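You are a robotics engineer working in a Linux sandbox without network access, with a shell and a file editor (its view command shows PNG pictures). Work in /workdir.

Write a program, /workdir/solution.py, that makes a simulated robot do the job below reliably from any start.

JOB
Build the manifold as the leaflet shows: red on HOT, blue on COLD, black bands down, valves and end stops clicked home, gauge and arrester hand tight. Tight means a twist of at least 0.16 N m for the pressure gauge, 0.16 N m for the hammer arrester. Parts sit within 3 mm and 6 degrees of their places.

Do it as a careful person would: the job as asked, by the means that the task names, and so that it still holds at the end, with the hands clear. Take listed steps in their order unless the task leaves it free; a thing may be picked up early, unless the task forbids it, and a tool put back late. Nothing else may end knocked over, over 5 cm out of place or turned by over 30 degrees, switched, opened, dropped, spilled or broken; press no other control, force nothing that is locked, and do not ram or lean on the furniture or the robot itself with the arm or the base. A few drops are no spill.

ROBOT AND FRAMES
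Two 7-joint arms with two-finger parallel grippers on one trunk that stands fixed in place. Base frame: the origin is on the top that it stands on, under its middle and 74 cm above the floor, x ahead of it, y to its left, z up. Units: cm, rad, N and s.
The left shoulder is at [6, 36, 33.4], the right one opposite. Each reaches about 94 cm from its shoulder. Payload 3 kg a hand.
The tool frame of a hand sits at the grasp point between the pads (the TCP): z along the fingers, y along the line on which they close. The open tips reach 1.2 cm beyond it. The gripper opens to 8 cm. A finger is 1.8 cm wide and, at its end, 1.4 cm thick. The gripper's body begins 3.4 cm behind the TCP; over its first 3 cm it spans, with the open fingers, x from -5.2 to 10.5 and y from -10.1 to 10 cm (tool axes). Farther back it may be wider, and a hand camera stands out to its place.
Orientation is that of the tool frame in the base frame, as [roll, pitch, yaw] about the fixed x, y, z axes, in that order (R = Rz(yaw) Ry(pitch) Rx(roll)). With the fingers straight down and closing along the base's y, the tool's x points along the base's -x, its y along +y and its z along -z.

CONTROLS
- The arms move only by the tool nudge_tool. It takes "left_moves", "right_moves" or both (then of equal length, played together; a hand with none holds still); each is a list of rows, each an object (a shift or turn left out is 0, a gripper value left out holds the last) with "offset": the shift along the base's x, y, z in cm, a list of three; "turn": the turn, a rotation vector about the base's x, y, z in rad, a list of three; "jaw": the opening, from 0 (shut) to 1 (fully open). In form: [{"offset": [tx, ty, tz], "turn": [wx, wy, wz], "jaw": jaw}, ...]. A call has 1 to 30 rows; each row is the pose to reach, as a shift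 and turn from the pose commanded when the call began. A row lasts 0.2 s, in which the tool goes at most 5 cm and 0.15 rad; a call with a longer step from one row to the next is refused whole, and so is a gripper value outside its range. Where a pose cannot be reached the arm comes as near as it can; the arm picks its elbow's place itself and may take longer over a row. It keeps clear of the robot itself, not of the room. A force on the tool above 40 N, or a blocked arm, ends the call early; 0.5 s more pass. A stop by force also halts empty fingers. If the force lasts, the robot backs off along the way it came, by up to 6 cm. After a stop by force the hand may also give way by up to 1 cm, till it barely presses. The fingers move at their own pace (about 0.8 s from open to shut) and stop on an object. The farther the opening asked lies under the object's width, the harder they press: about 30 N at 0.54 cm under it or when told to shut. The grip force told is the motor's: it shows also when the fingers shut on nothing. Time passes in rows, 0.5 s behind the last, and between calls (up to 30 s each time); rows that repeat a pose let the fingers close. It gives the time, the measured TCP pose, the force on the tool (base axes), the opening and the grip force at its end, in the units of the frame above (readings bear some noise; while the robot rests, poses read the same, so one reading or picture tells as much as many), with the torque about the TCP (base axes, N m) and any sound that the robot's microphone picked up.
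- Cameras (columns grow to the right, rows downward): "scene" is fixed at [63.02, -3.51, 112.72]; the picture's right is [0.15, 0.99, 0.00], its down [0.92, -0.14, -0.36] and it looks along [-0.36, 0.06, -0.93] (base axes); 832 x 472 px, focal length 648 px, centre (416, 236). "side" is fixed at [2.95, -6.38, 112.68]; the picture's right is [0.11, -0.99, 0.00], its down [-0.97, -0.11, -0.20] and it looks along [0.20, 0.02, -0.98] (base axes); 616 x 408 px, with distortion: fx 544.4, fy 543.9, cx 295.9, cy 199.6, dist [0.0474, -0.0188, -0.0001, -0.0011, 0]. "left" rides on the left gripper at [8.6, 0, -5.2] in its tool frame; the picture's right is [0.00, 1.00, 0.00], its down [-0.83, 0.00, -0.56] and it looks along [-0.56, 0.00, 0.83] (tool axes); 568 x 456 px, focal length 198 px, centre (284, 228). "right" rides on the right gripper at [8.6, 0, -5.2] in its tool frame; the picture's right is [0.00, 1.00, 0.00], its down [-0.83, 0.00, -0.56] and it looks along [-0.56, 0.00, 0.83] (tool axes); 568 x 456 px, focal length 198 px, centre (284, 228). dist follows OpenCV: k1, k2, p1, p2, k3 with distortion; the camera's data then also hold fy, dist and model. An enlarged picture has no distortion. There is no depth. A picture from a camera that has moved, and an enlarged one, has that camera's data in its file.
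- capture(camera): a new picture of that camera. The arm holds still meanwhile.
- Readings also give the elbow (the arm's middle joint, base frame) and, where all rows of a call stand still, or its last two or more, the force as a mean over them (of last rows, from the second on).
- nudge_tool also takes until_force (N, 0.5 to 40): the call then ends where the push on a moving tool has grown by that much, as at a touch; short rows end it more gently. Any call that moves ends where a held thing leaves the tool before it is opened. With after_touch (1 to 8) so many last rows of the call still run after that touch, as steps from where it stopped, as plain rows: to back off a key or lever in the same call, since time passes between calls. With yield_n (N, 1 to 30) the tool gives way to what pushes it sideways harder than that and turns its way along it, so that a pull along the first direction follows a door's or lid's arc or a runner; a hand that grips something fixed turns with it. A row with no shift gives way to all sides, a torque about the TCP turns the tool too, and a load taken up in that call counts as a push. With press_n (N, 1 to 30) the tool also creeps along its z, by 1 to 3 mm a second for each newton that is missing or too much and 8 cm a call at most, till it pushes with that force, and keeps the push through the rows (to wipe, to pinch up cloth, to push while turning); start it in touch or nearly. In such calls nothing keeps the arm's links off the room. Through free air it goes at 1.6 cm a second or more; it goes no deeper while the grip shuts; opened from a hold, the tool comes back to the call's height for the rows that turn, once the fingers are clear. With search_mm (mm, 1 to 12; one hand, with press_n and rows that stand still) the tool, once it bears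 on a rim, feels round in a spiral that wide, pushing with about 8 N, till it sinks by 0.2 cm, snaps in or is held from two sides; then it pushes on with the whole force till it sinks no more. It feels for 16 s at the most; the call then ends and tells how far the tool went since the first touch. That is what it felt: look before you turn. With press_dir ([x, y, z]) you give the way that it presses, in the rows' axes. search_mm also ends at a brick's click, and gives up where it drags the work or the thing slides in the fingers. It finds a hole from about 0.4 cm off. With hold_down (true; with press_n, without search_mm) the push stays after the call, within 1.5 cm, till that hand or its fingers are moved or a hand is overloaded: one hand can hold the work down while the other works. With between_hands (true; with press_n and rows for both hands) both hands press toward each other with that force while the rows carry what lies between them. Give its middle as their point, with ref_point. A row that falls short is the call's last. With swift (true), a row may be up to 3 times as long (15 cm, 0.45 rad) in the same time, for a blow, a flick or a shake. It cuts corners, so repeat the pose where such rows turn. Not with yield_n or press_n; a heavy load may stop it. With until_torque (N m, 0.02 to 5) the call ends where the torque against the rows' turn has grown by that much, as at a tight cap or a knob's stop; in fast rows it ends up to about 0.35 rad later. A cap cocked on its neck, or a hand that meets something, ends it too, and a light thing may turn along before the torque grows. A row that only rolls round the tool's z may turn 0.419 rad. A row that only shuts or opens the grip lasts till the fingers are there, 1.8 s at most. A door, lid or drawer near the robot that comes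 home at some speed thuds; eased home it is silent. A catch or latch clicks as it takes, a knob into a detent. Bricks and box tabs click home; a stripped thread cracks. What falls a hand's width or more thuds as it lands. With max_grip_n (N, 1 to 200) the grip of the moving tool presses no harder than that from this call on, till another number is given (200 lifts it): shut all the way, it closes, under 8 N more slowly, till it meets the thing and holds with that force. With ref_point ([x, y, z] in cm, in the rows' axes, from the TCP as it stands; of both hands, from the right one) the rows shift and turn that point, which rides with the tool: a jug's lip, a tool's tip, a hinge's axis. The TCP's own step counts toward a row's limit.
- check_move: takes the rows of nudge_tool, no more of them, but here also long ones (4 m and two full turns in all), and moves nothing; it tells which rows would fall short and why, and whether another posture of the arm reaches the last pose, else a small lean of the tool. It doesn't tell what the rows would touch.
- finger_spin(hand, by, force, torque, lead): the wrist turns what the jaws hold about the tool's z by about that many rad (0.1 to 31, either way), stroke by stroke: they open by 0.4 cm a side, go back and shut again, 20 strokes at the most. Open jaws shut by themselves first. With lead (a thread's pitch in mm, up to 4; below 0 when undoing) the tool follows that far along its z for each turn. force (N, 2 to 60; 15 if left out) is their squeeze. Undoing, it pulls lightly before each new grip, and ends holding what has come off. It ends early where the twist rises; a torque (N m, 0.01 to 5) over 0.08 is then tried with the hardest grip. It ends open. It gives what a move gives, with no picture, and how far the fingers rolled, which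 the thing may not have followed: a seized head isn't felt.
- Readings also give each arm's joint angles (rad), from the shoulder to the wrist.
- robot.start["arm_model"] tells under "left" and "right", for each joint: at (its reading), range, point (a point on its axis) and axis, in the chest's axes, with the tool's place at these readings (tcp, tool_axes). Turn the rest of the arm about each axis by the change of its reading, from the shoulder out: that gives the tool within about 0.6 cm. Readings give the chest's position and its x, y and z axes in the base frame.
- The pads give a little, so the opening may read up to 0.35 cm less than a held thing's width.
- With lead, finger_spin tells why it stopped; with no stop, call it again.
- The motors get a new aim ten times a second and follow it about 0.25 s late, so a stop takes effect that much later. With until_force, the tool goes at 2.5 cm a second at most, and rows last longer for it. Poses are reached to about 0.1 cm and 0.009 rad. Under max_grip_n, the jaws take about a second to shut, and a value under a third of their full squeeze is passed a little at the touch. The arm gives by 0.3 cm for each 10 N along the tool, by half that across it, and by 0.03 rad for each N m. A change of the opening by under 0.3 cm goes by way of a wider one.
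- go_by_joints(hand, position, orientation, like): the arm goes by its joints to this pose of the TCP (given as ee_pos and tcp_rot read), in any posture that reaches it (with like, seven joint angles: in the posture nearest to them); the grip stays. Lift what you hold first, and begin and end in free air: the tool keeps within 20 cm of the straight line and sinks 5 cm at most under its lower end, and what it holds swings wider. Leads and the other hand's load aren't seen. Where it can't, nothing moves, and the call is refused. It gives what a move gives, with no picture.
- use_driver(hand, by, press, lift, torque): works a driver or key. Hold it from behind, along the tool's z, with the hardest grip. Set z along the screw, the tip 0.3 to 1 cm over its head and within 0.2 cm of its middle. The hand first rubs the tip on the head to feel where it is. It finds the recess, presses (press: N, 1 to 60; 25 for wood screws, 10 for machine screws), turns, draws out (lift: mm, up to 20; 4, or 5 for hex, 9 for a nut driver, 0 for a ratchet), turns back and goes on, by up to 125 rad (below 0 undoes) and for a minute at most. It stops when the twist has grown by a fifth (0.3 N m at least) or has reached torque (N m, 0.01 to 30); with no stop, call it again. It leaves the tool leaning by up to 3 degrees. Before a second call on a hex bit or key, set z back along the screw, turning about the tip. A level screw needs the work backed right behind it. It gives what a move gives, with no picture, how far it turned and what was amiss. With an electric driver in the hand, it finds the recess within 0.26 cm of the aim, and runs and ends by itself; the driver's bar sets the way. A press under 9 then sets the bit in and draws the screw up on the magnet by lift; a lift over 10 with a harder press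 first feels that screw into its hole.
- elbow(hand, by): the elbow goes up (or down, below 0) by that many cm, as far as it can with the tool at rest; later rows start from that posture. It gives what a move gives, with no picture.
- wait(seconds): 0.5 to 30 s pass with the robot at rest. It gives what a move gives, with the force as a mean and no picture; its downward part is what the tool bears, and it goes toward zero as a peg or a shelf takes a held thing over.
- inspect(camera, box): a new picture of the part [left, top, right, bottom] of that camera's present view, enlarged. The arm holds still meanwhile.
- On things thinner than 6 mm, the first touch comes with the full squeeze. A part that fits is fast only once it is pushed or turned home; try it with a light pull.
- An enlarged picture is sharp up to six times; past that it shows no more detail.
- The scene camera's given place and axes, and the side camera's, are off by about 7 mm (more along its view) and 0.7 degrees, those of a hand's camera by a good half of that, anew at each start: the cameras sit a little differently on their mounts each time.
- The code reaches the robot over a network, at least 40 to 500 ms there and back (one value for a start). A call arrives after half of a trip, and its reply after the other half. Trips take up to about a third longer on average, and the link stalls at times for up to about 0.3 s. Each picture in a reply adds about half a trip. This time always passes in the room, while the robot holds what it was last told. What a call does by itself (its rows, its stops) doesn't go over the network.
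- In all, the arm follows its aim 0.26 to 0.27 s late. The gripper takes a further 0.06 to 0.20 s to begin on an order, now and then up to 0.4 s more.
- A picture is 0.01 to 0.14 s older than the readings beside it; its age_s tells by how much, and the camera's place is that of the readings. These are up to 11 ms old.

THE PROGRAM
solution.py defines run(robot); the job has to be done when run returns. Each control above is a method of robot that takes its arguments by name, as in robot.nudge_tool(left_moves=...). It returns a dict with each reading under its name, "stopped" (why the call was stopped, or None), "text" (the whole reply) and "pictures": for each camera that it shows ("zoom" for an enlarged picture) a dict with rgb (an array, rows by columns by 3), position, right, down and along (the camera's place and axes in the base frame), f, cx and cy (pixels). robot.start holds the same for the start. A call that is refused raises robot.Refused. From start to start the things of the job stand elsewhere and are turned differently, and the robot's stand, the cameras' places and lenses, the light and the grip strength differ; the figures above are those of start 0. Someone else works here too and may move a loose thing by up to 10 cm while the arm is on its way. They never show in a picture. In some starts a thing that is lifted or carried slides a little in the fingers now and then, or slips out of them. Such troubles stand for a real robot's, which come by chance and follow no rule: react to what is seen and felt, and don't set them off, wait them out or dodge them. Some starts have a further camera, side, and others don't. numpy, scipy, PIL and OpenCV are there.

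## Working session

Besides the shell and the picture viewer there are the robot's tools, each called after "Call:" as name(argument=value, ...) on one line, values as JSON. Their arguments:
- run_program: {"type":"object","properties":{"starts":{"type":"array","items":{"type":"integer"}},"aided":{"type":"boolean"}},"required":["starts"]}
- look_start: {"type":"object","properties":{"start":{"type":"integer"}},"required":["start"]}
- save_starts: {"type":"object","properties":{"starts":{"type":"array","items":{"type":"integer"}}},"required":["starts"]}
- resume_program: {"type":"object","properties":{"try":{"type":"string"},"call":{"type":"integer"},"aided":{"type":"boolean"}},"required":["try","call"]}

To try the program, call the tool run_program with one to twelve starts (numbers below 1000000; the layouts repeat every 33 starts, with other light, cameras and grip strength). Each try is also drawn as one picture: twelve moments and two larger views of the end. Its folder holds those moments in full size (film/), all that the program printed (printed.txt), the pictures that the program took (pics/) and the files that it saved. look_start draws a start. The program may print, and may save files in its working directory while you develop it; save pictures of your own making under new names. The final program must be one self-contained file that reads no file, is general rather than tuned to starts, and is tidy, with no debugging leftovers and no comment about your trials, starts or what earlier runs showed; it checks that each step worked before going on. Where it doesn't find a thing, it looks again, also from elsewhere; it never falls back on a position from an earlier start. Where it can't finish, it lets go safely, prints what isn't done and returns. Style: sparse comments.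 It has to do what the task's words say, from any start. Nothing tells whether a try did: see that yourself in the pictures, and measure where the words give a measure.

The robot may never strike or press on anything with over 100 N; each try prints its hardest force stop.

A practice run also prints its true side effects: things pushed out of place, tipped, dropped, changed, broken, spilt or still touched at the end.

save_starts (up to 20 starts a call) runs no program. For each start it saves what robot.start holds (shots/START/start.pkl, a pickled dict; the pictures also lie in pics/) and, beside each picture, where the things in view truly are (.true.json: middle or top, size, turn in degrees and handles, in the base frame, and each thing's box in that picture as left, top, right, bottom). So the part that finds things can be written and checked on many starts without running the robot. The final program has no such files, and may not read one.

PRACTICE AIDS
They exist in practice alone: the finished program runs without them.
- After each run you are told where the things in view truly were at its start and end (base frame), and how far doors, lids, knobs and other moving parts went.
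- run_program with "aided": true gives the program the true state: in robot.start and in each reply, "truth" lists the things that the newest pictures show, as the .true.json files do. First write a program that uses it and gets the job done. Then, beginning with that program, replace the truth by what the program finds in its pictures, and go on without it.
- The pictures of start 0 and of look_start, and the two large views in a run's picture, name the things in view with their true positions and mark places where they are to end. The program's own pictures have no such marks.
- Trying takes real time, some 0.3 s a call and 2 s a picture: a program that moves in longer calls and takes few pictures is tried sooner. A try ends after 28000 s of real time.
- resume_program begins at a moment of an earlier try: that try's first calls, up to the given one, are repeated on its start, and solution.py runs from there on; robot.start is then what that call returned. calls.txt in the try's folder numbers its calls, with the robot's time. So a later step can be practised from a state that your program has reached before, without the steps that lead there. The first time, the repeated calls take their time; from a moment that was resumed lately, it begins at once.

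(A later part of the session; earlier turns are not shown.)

View /workdir/dev/band_060_0.png

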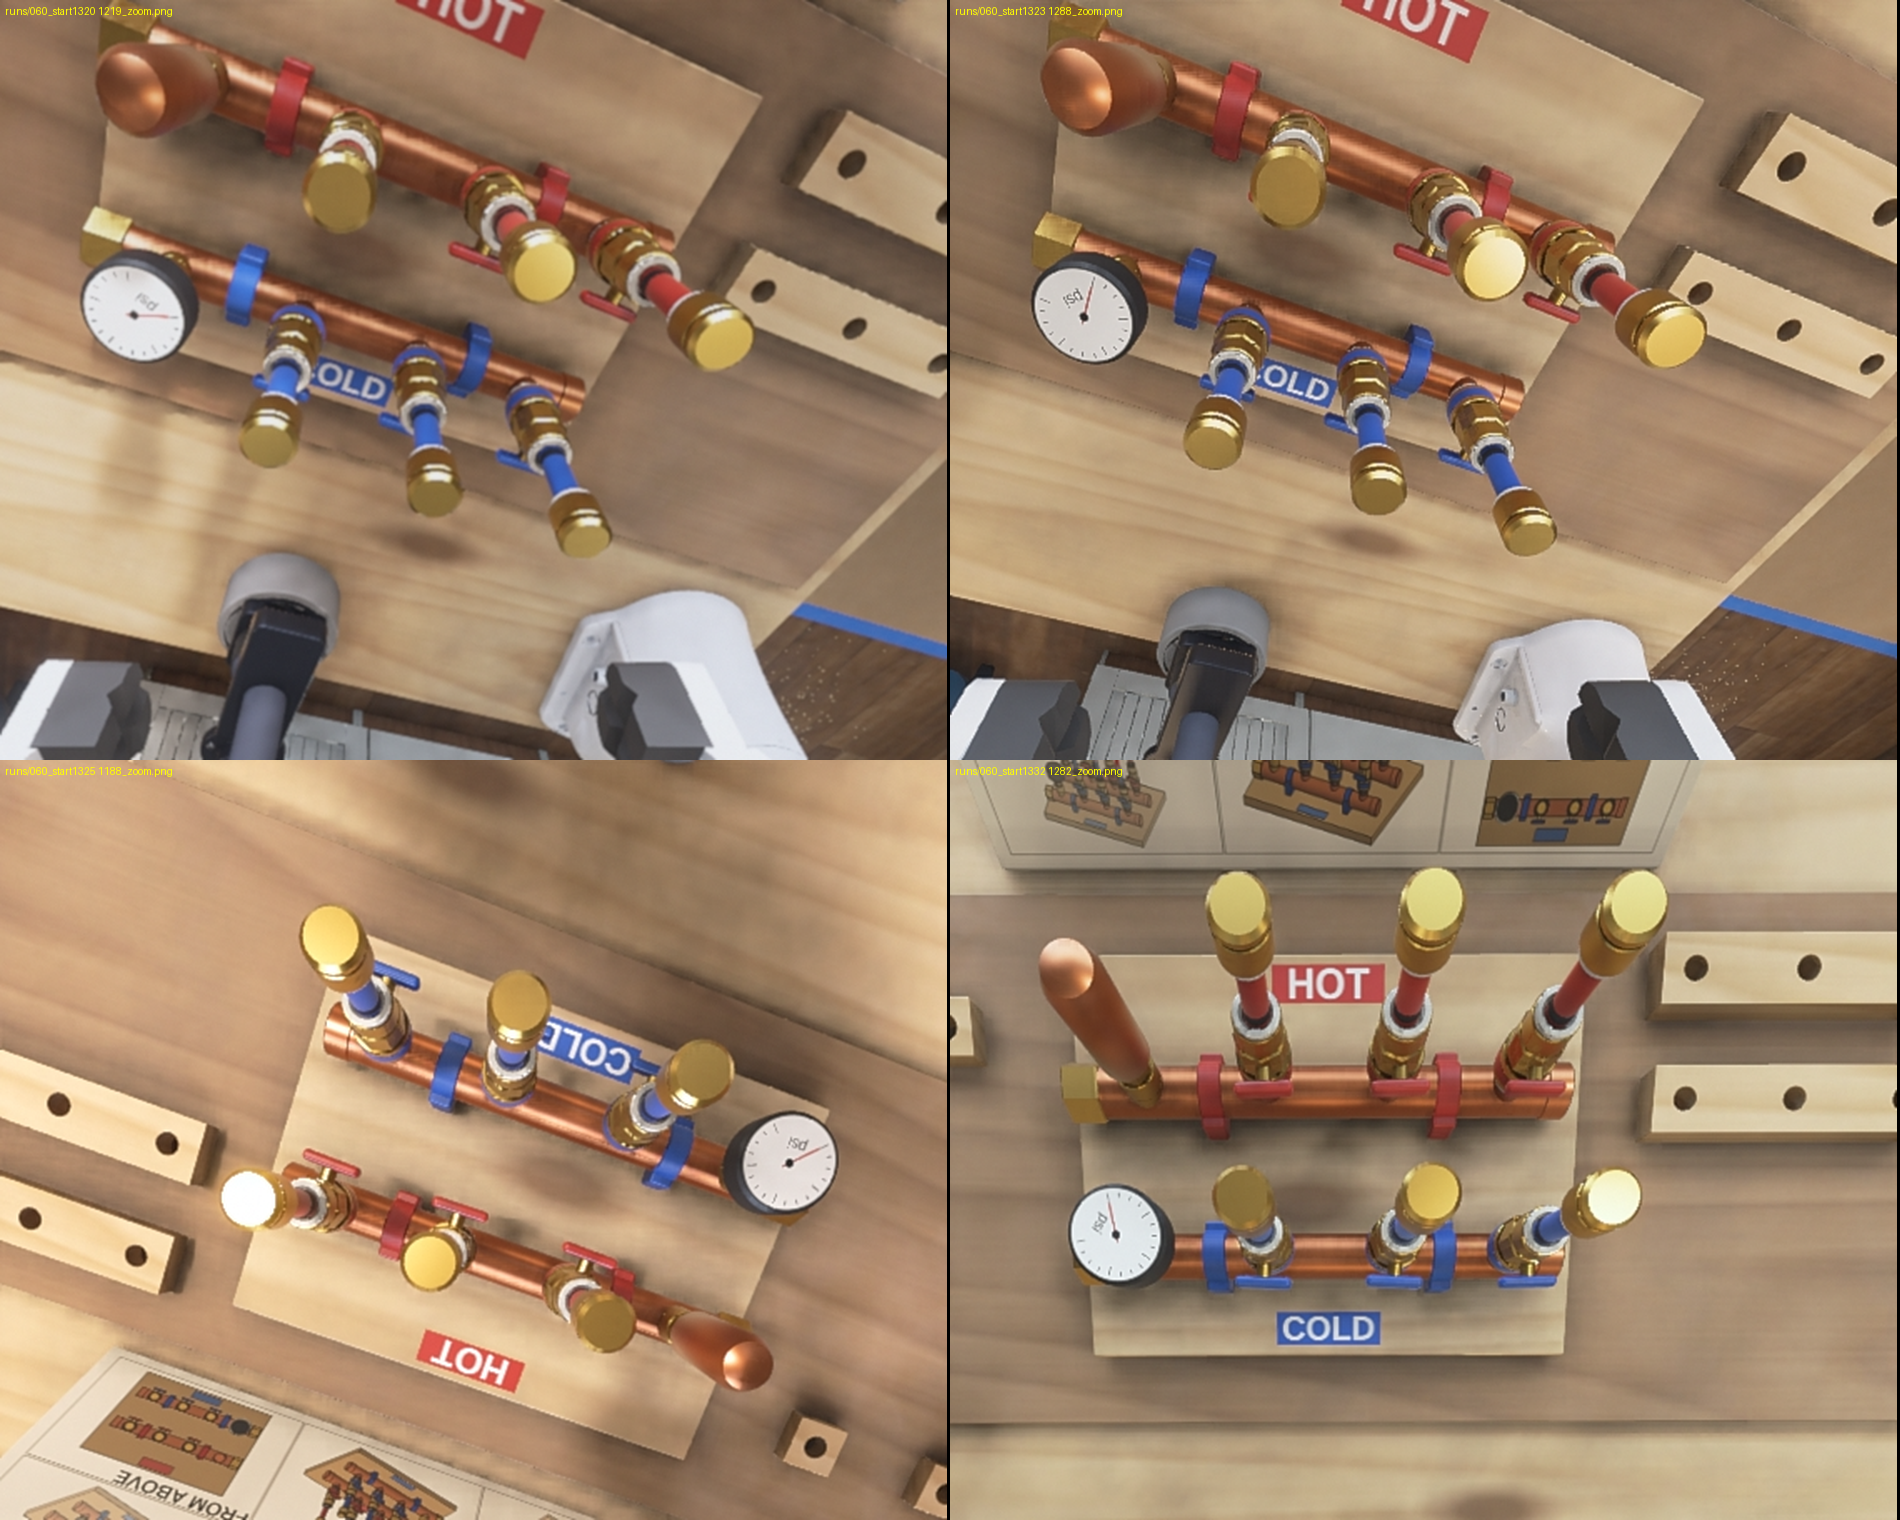

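View /workdir/dev/band_060_1.png

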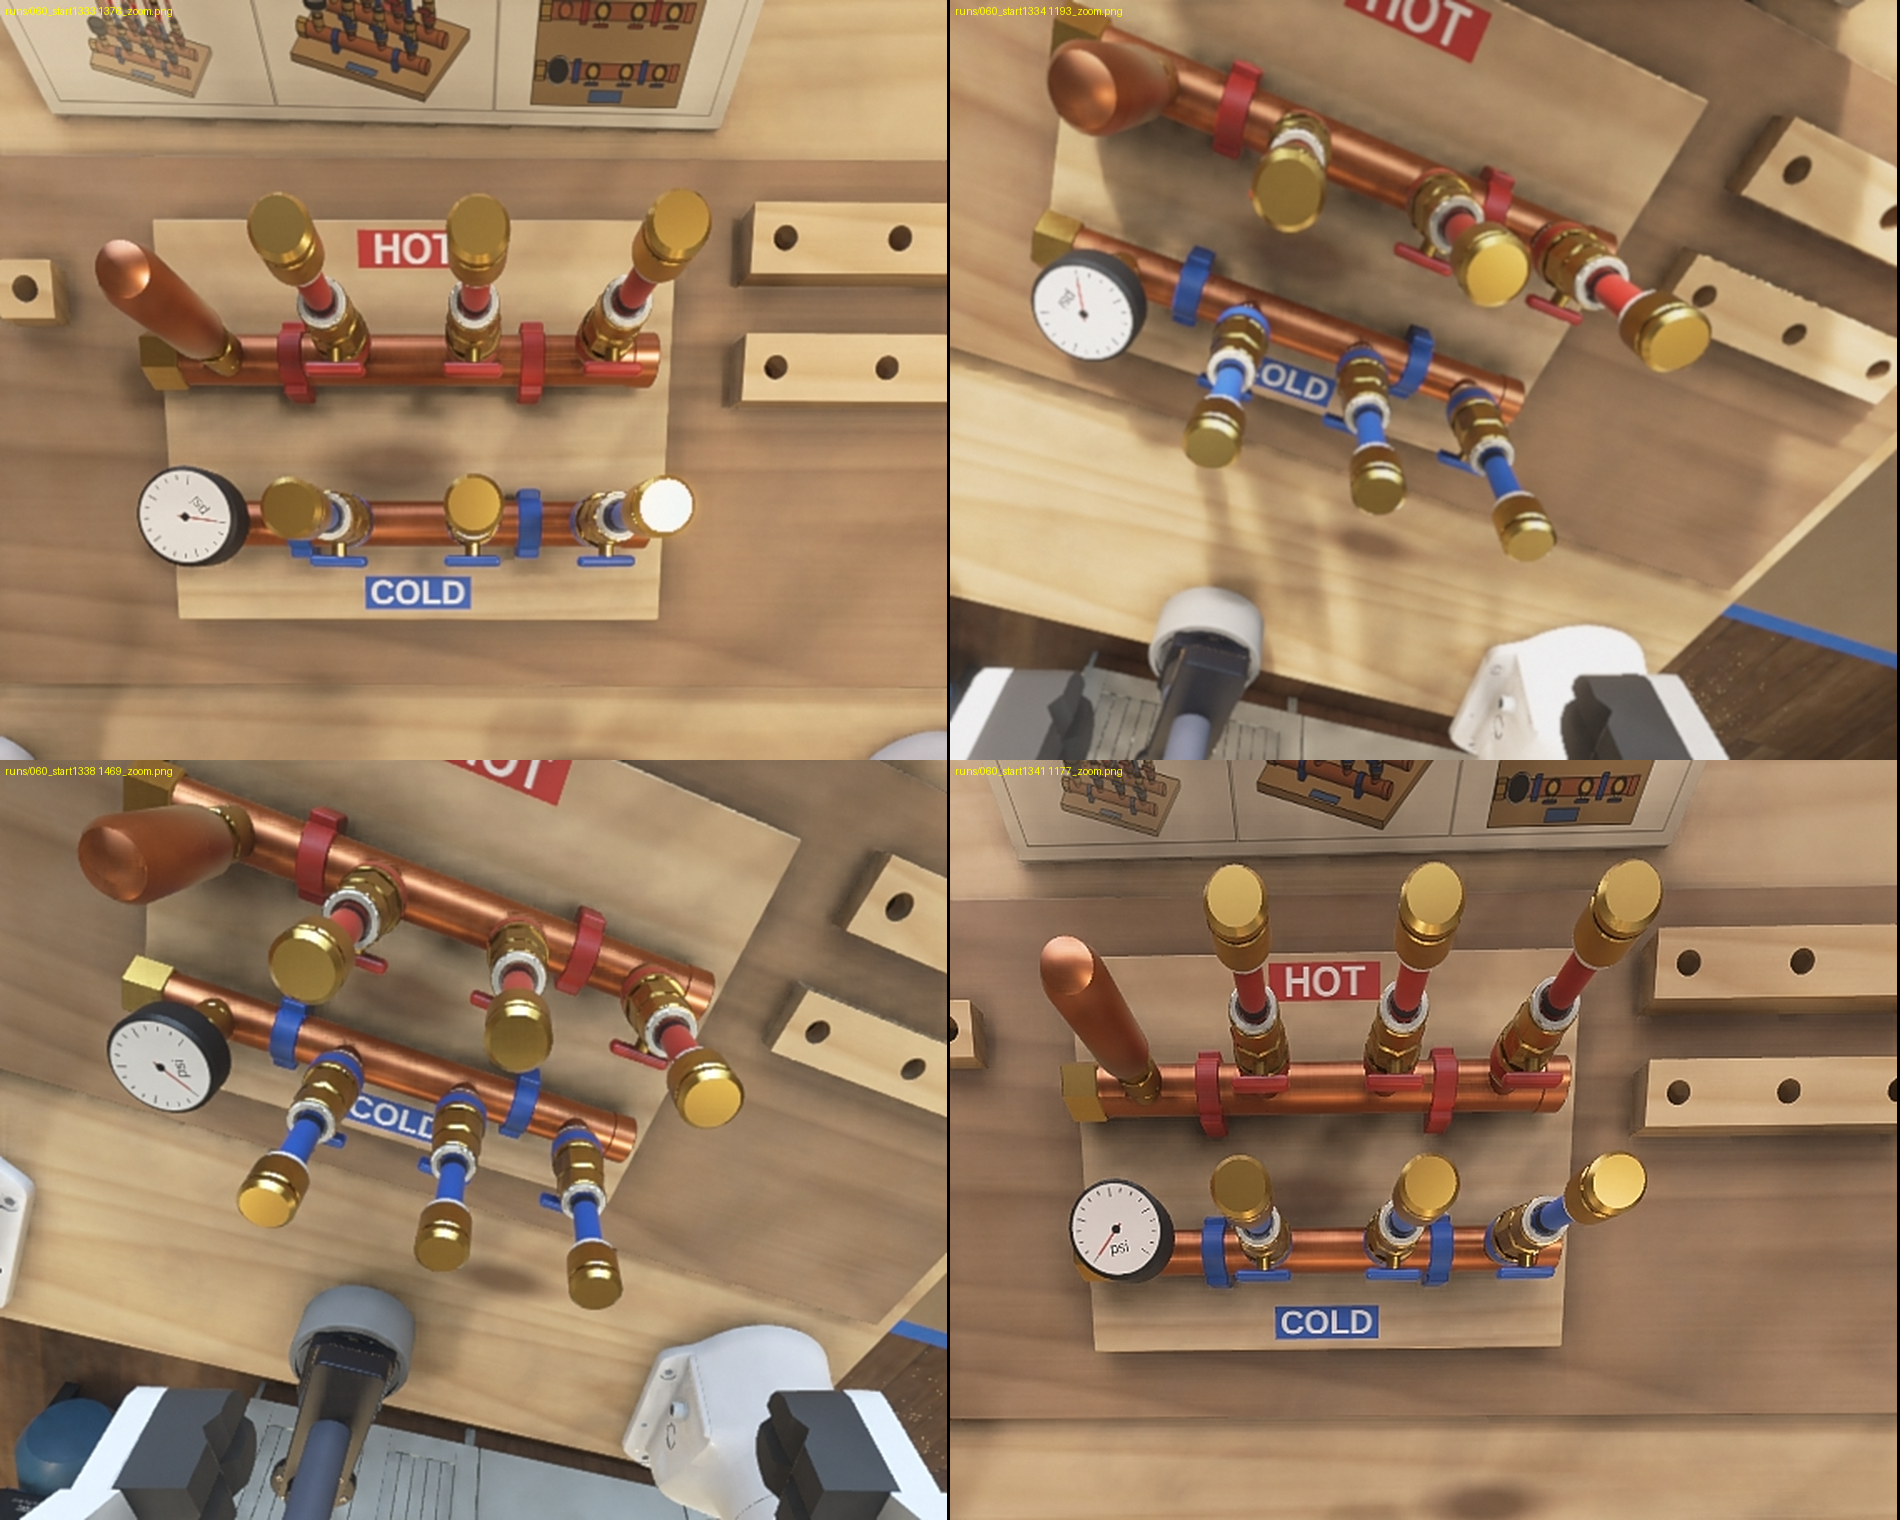

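View /workdir/dev/band_060_2.png

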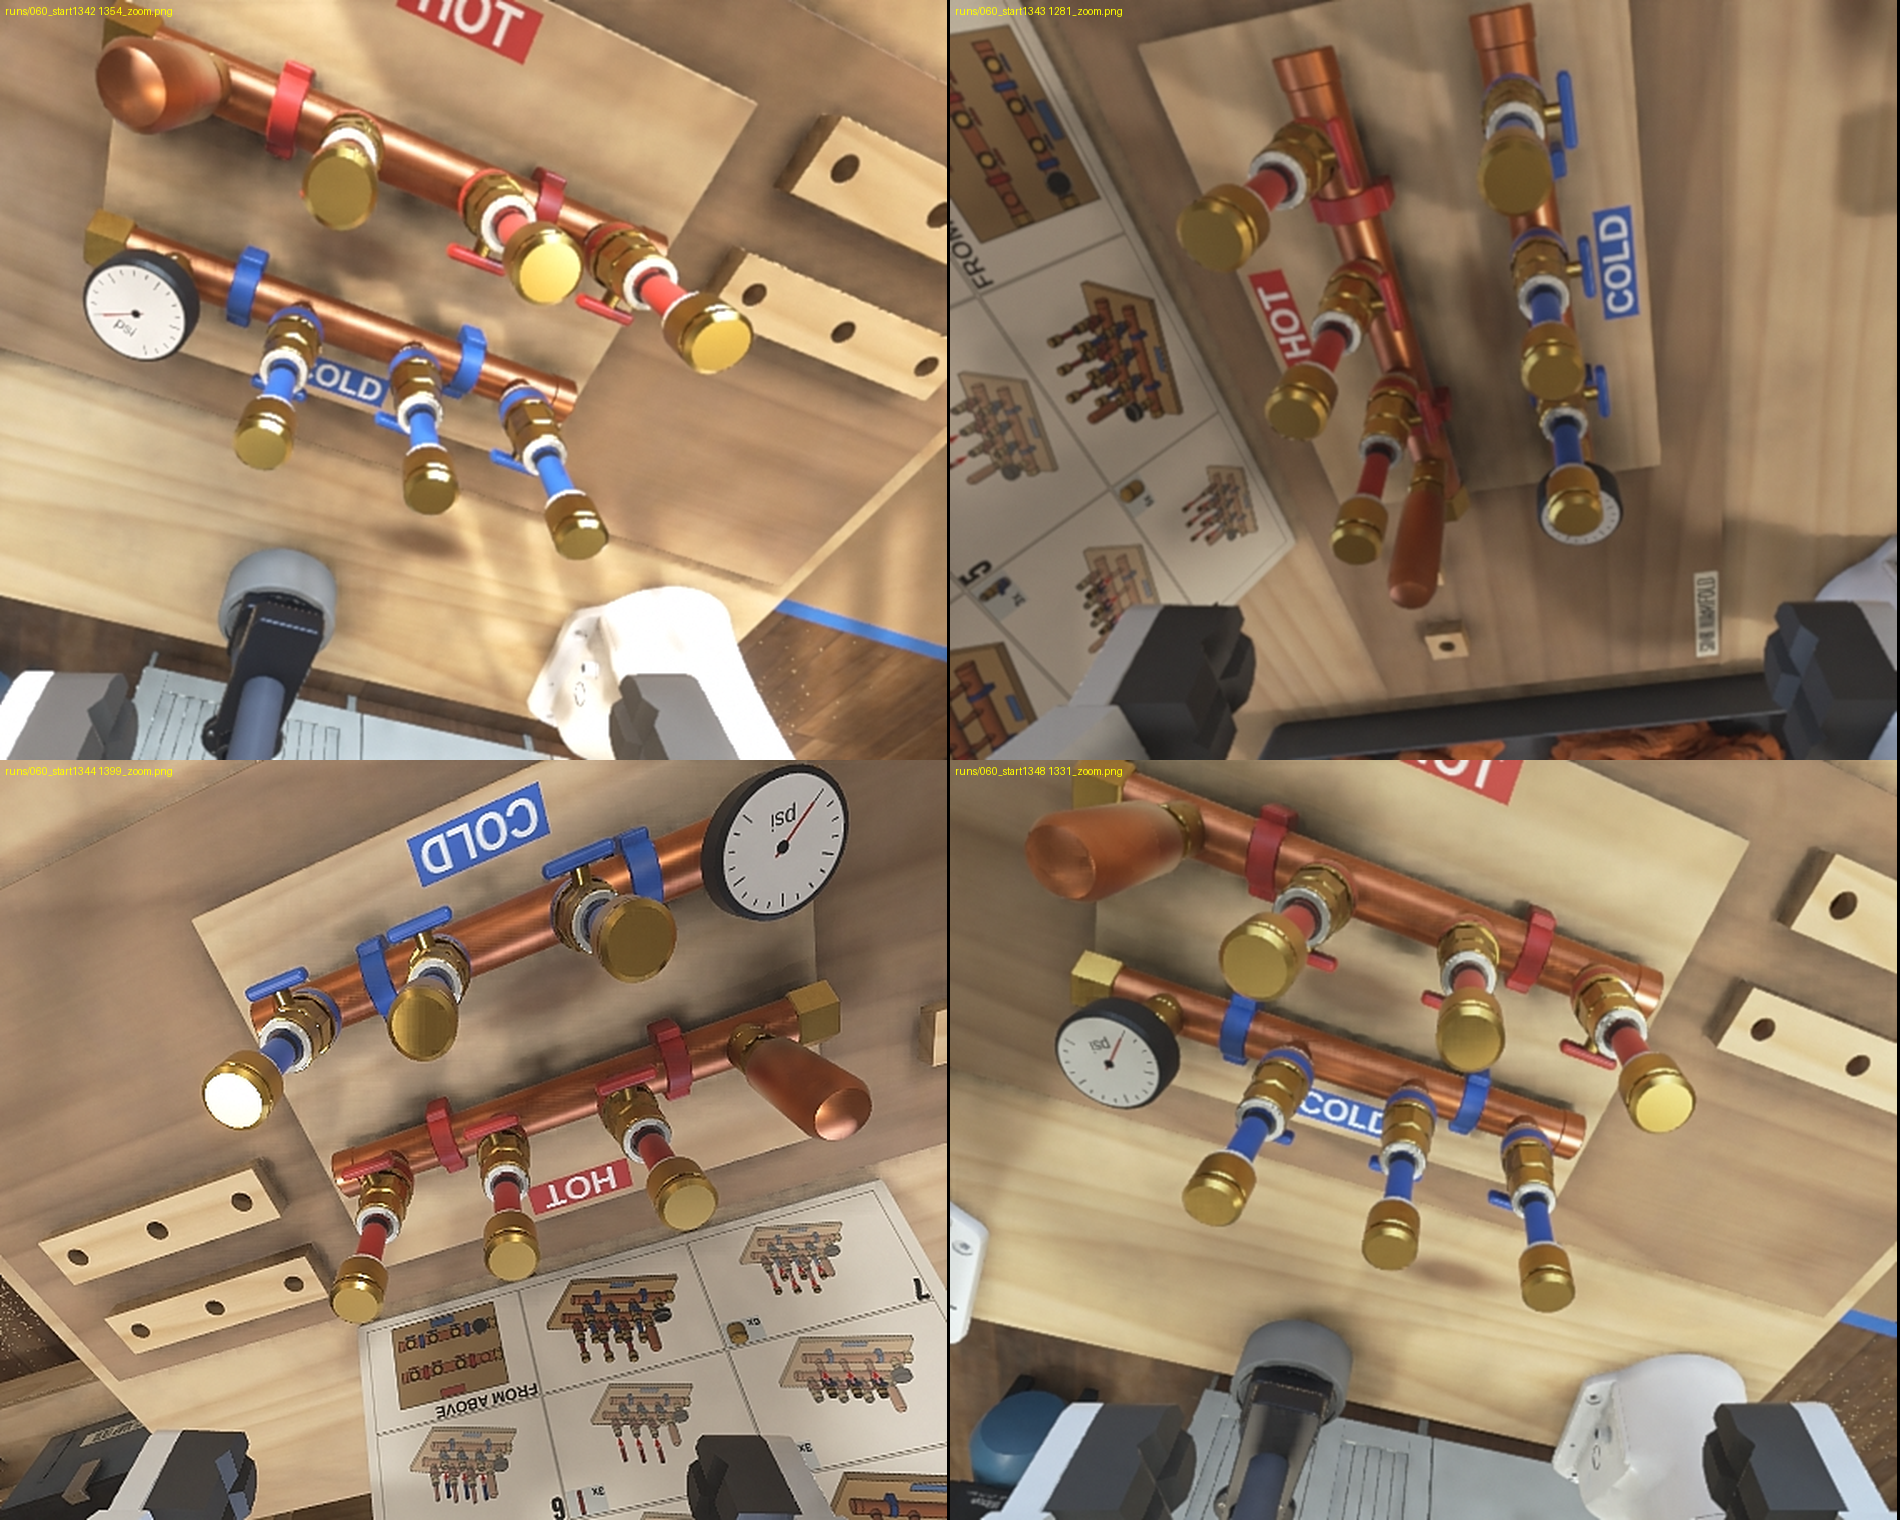

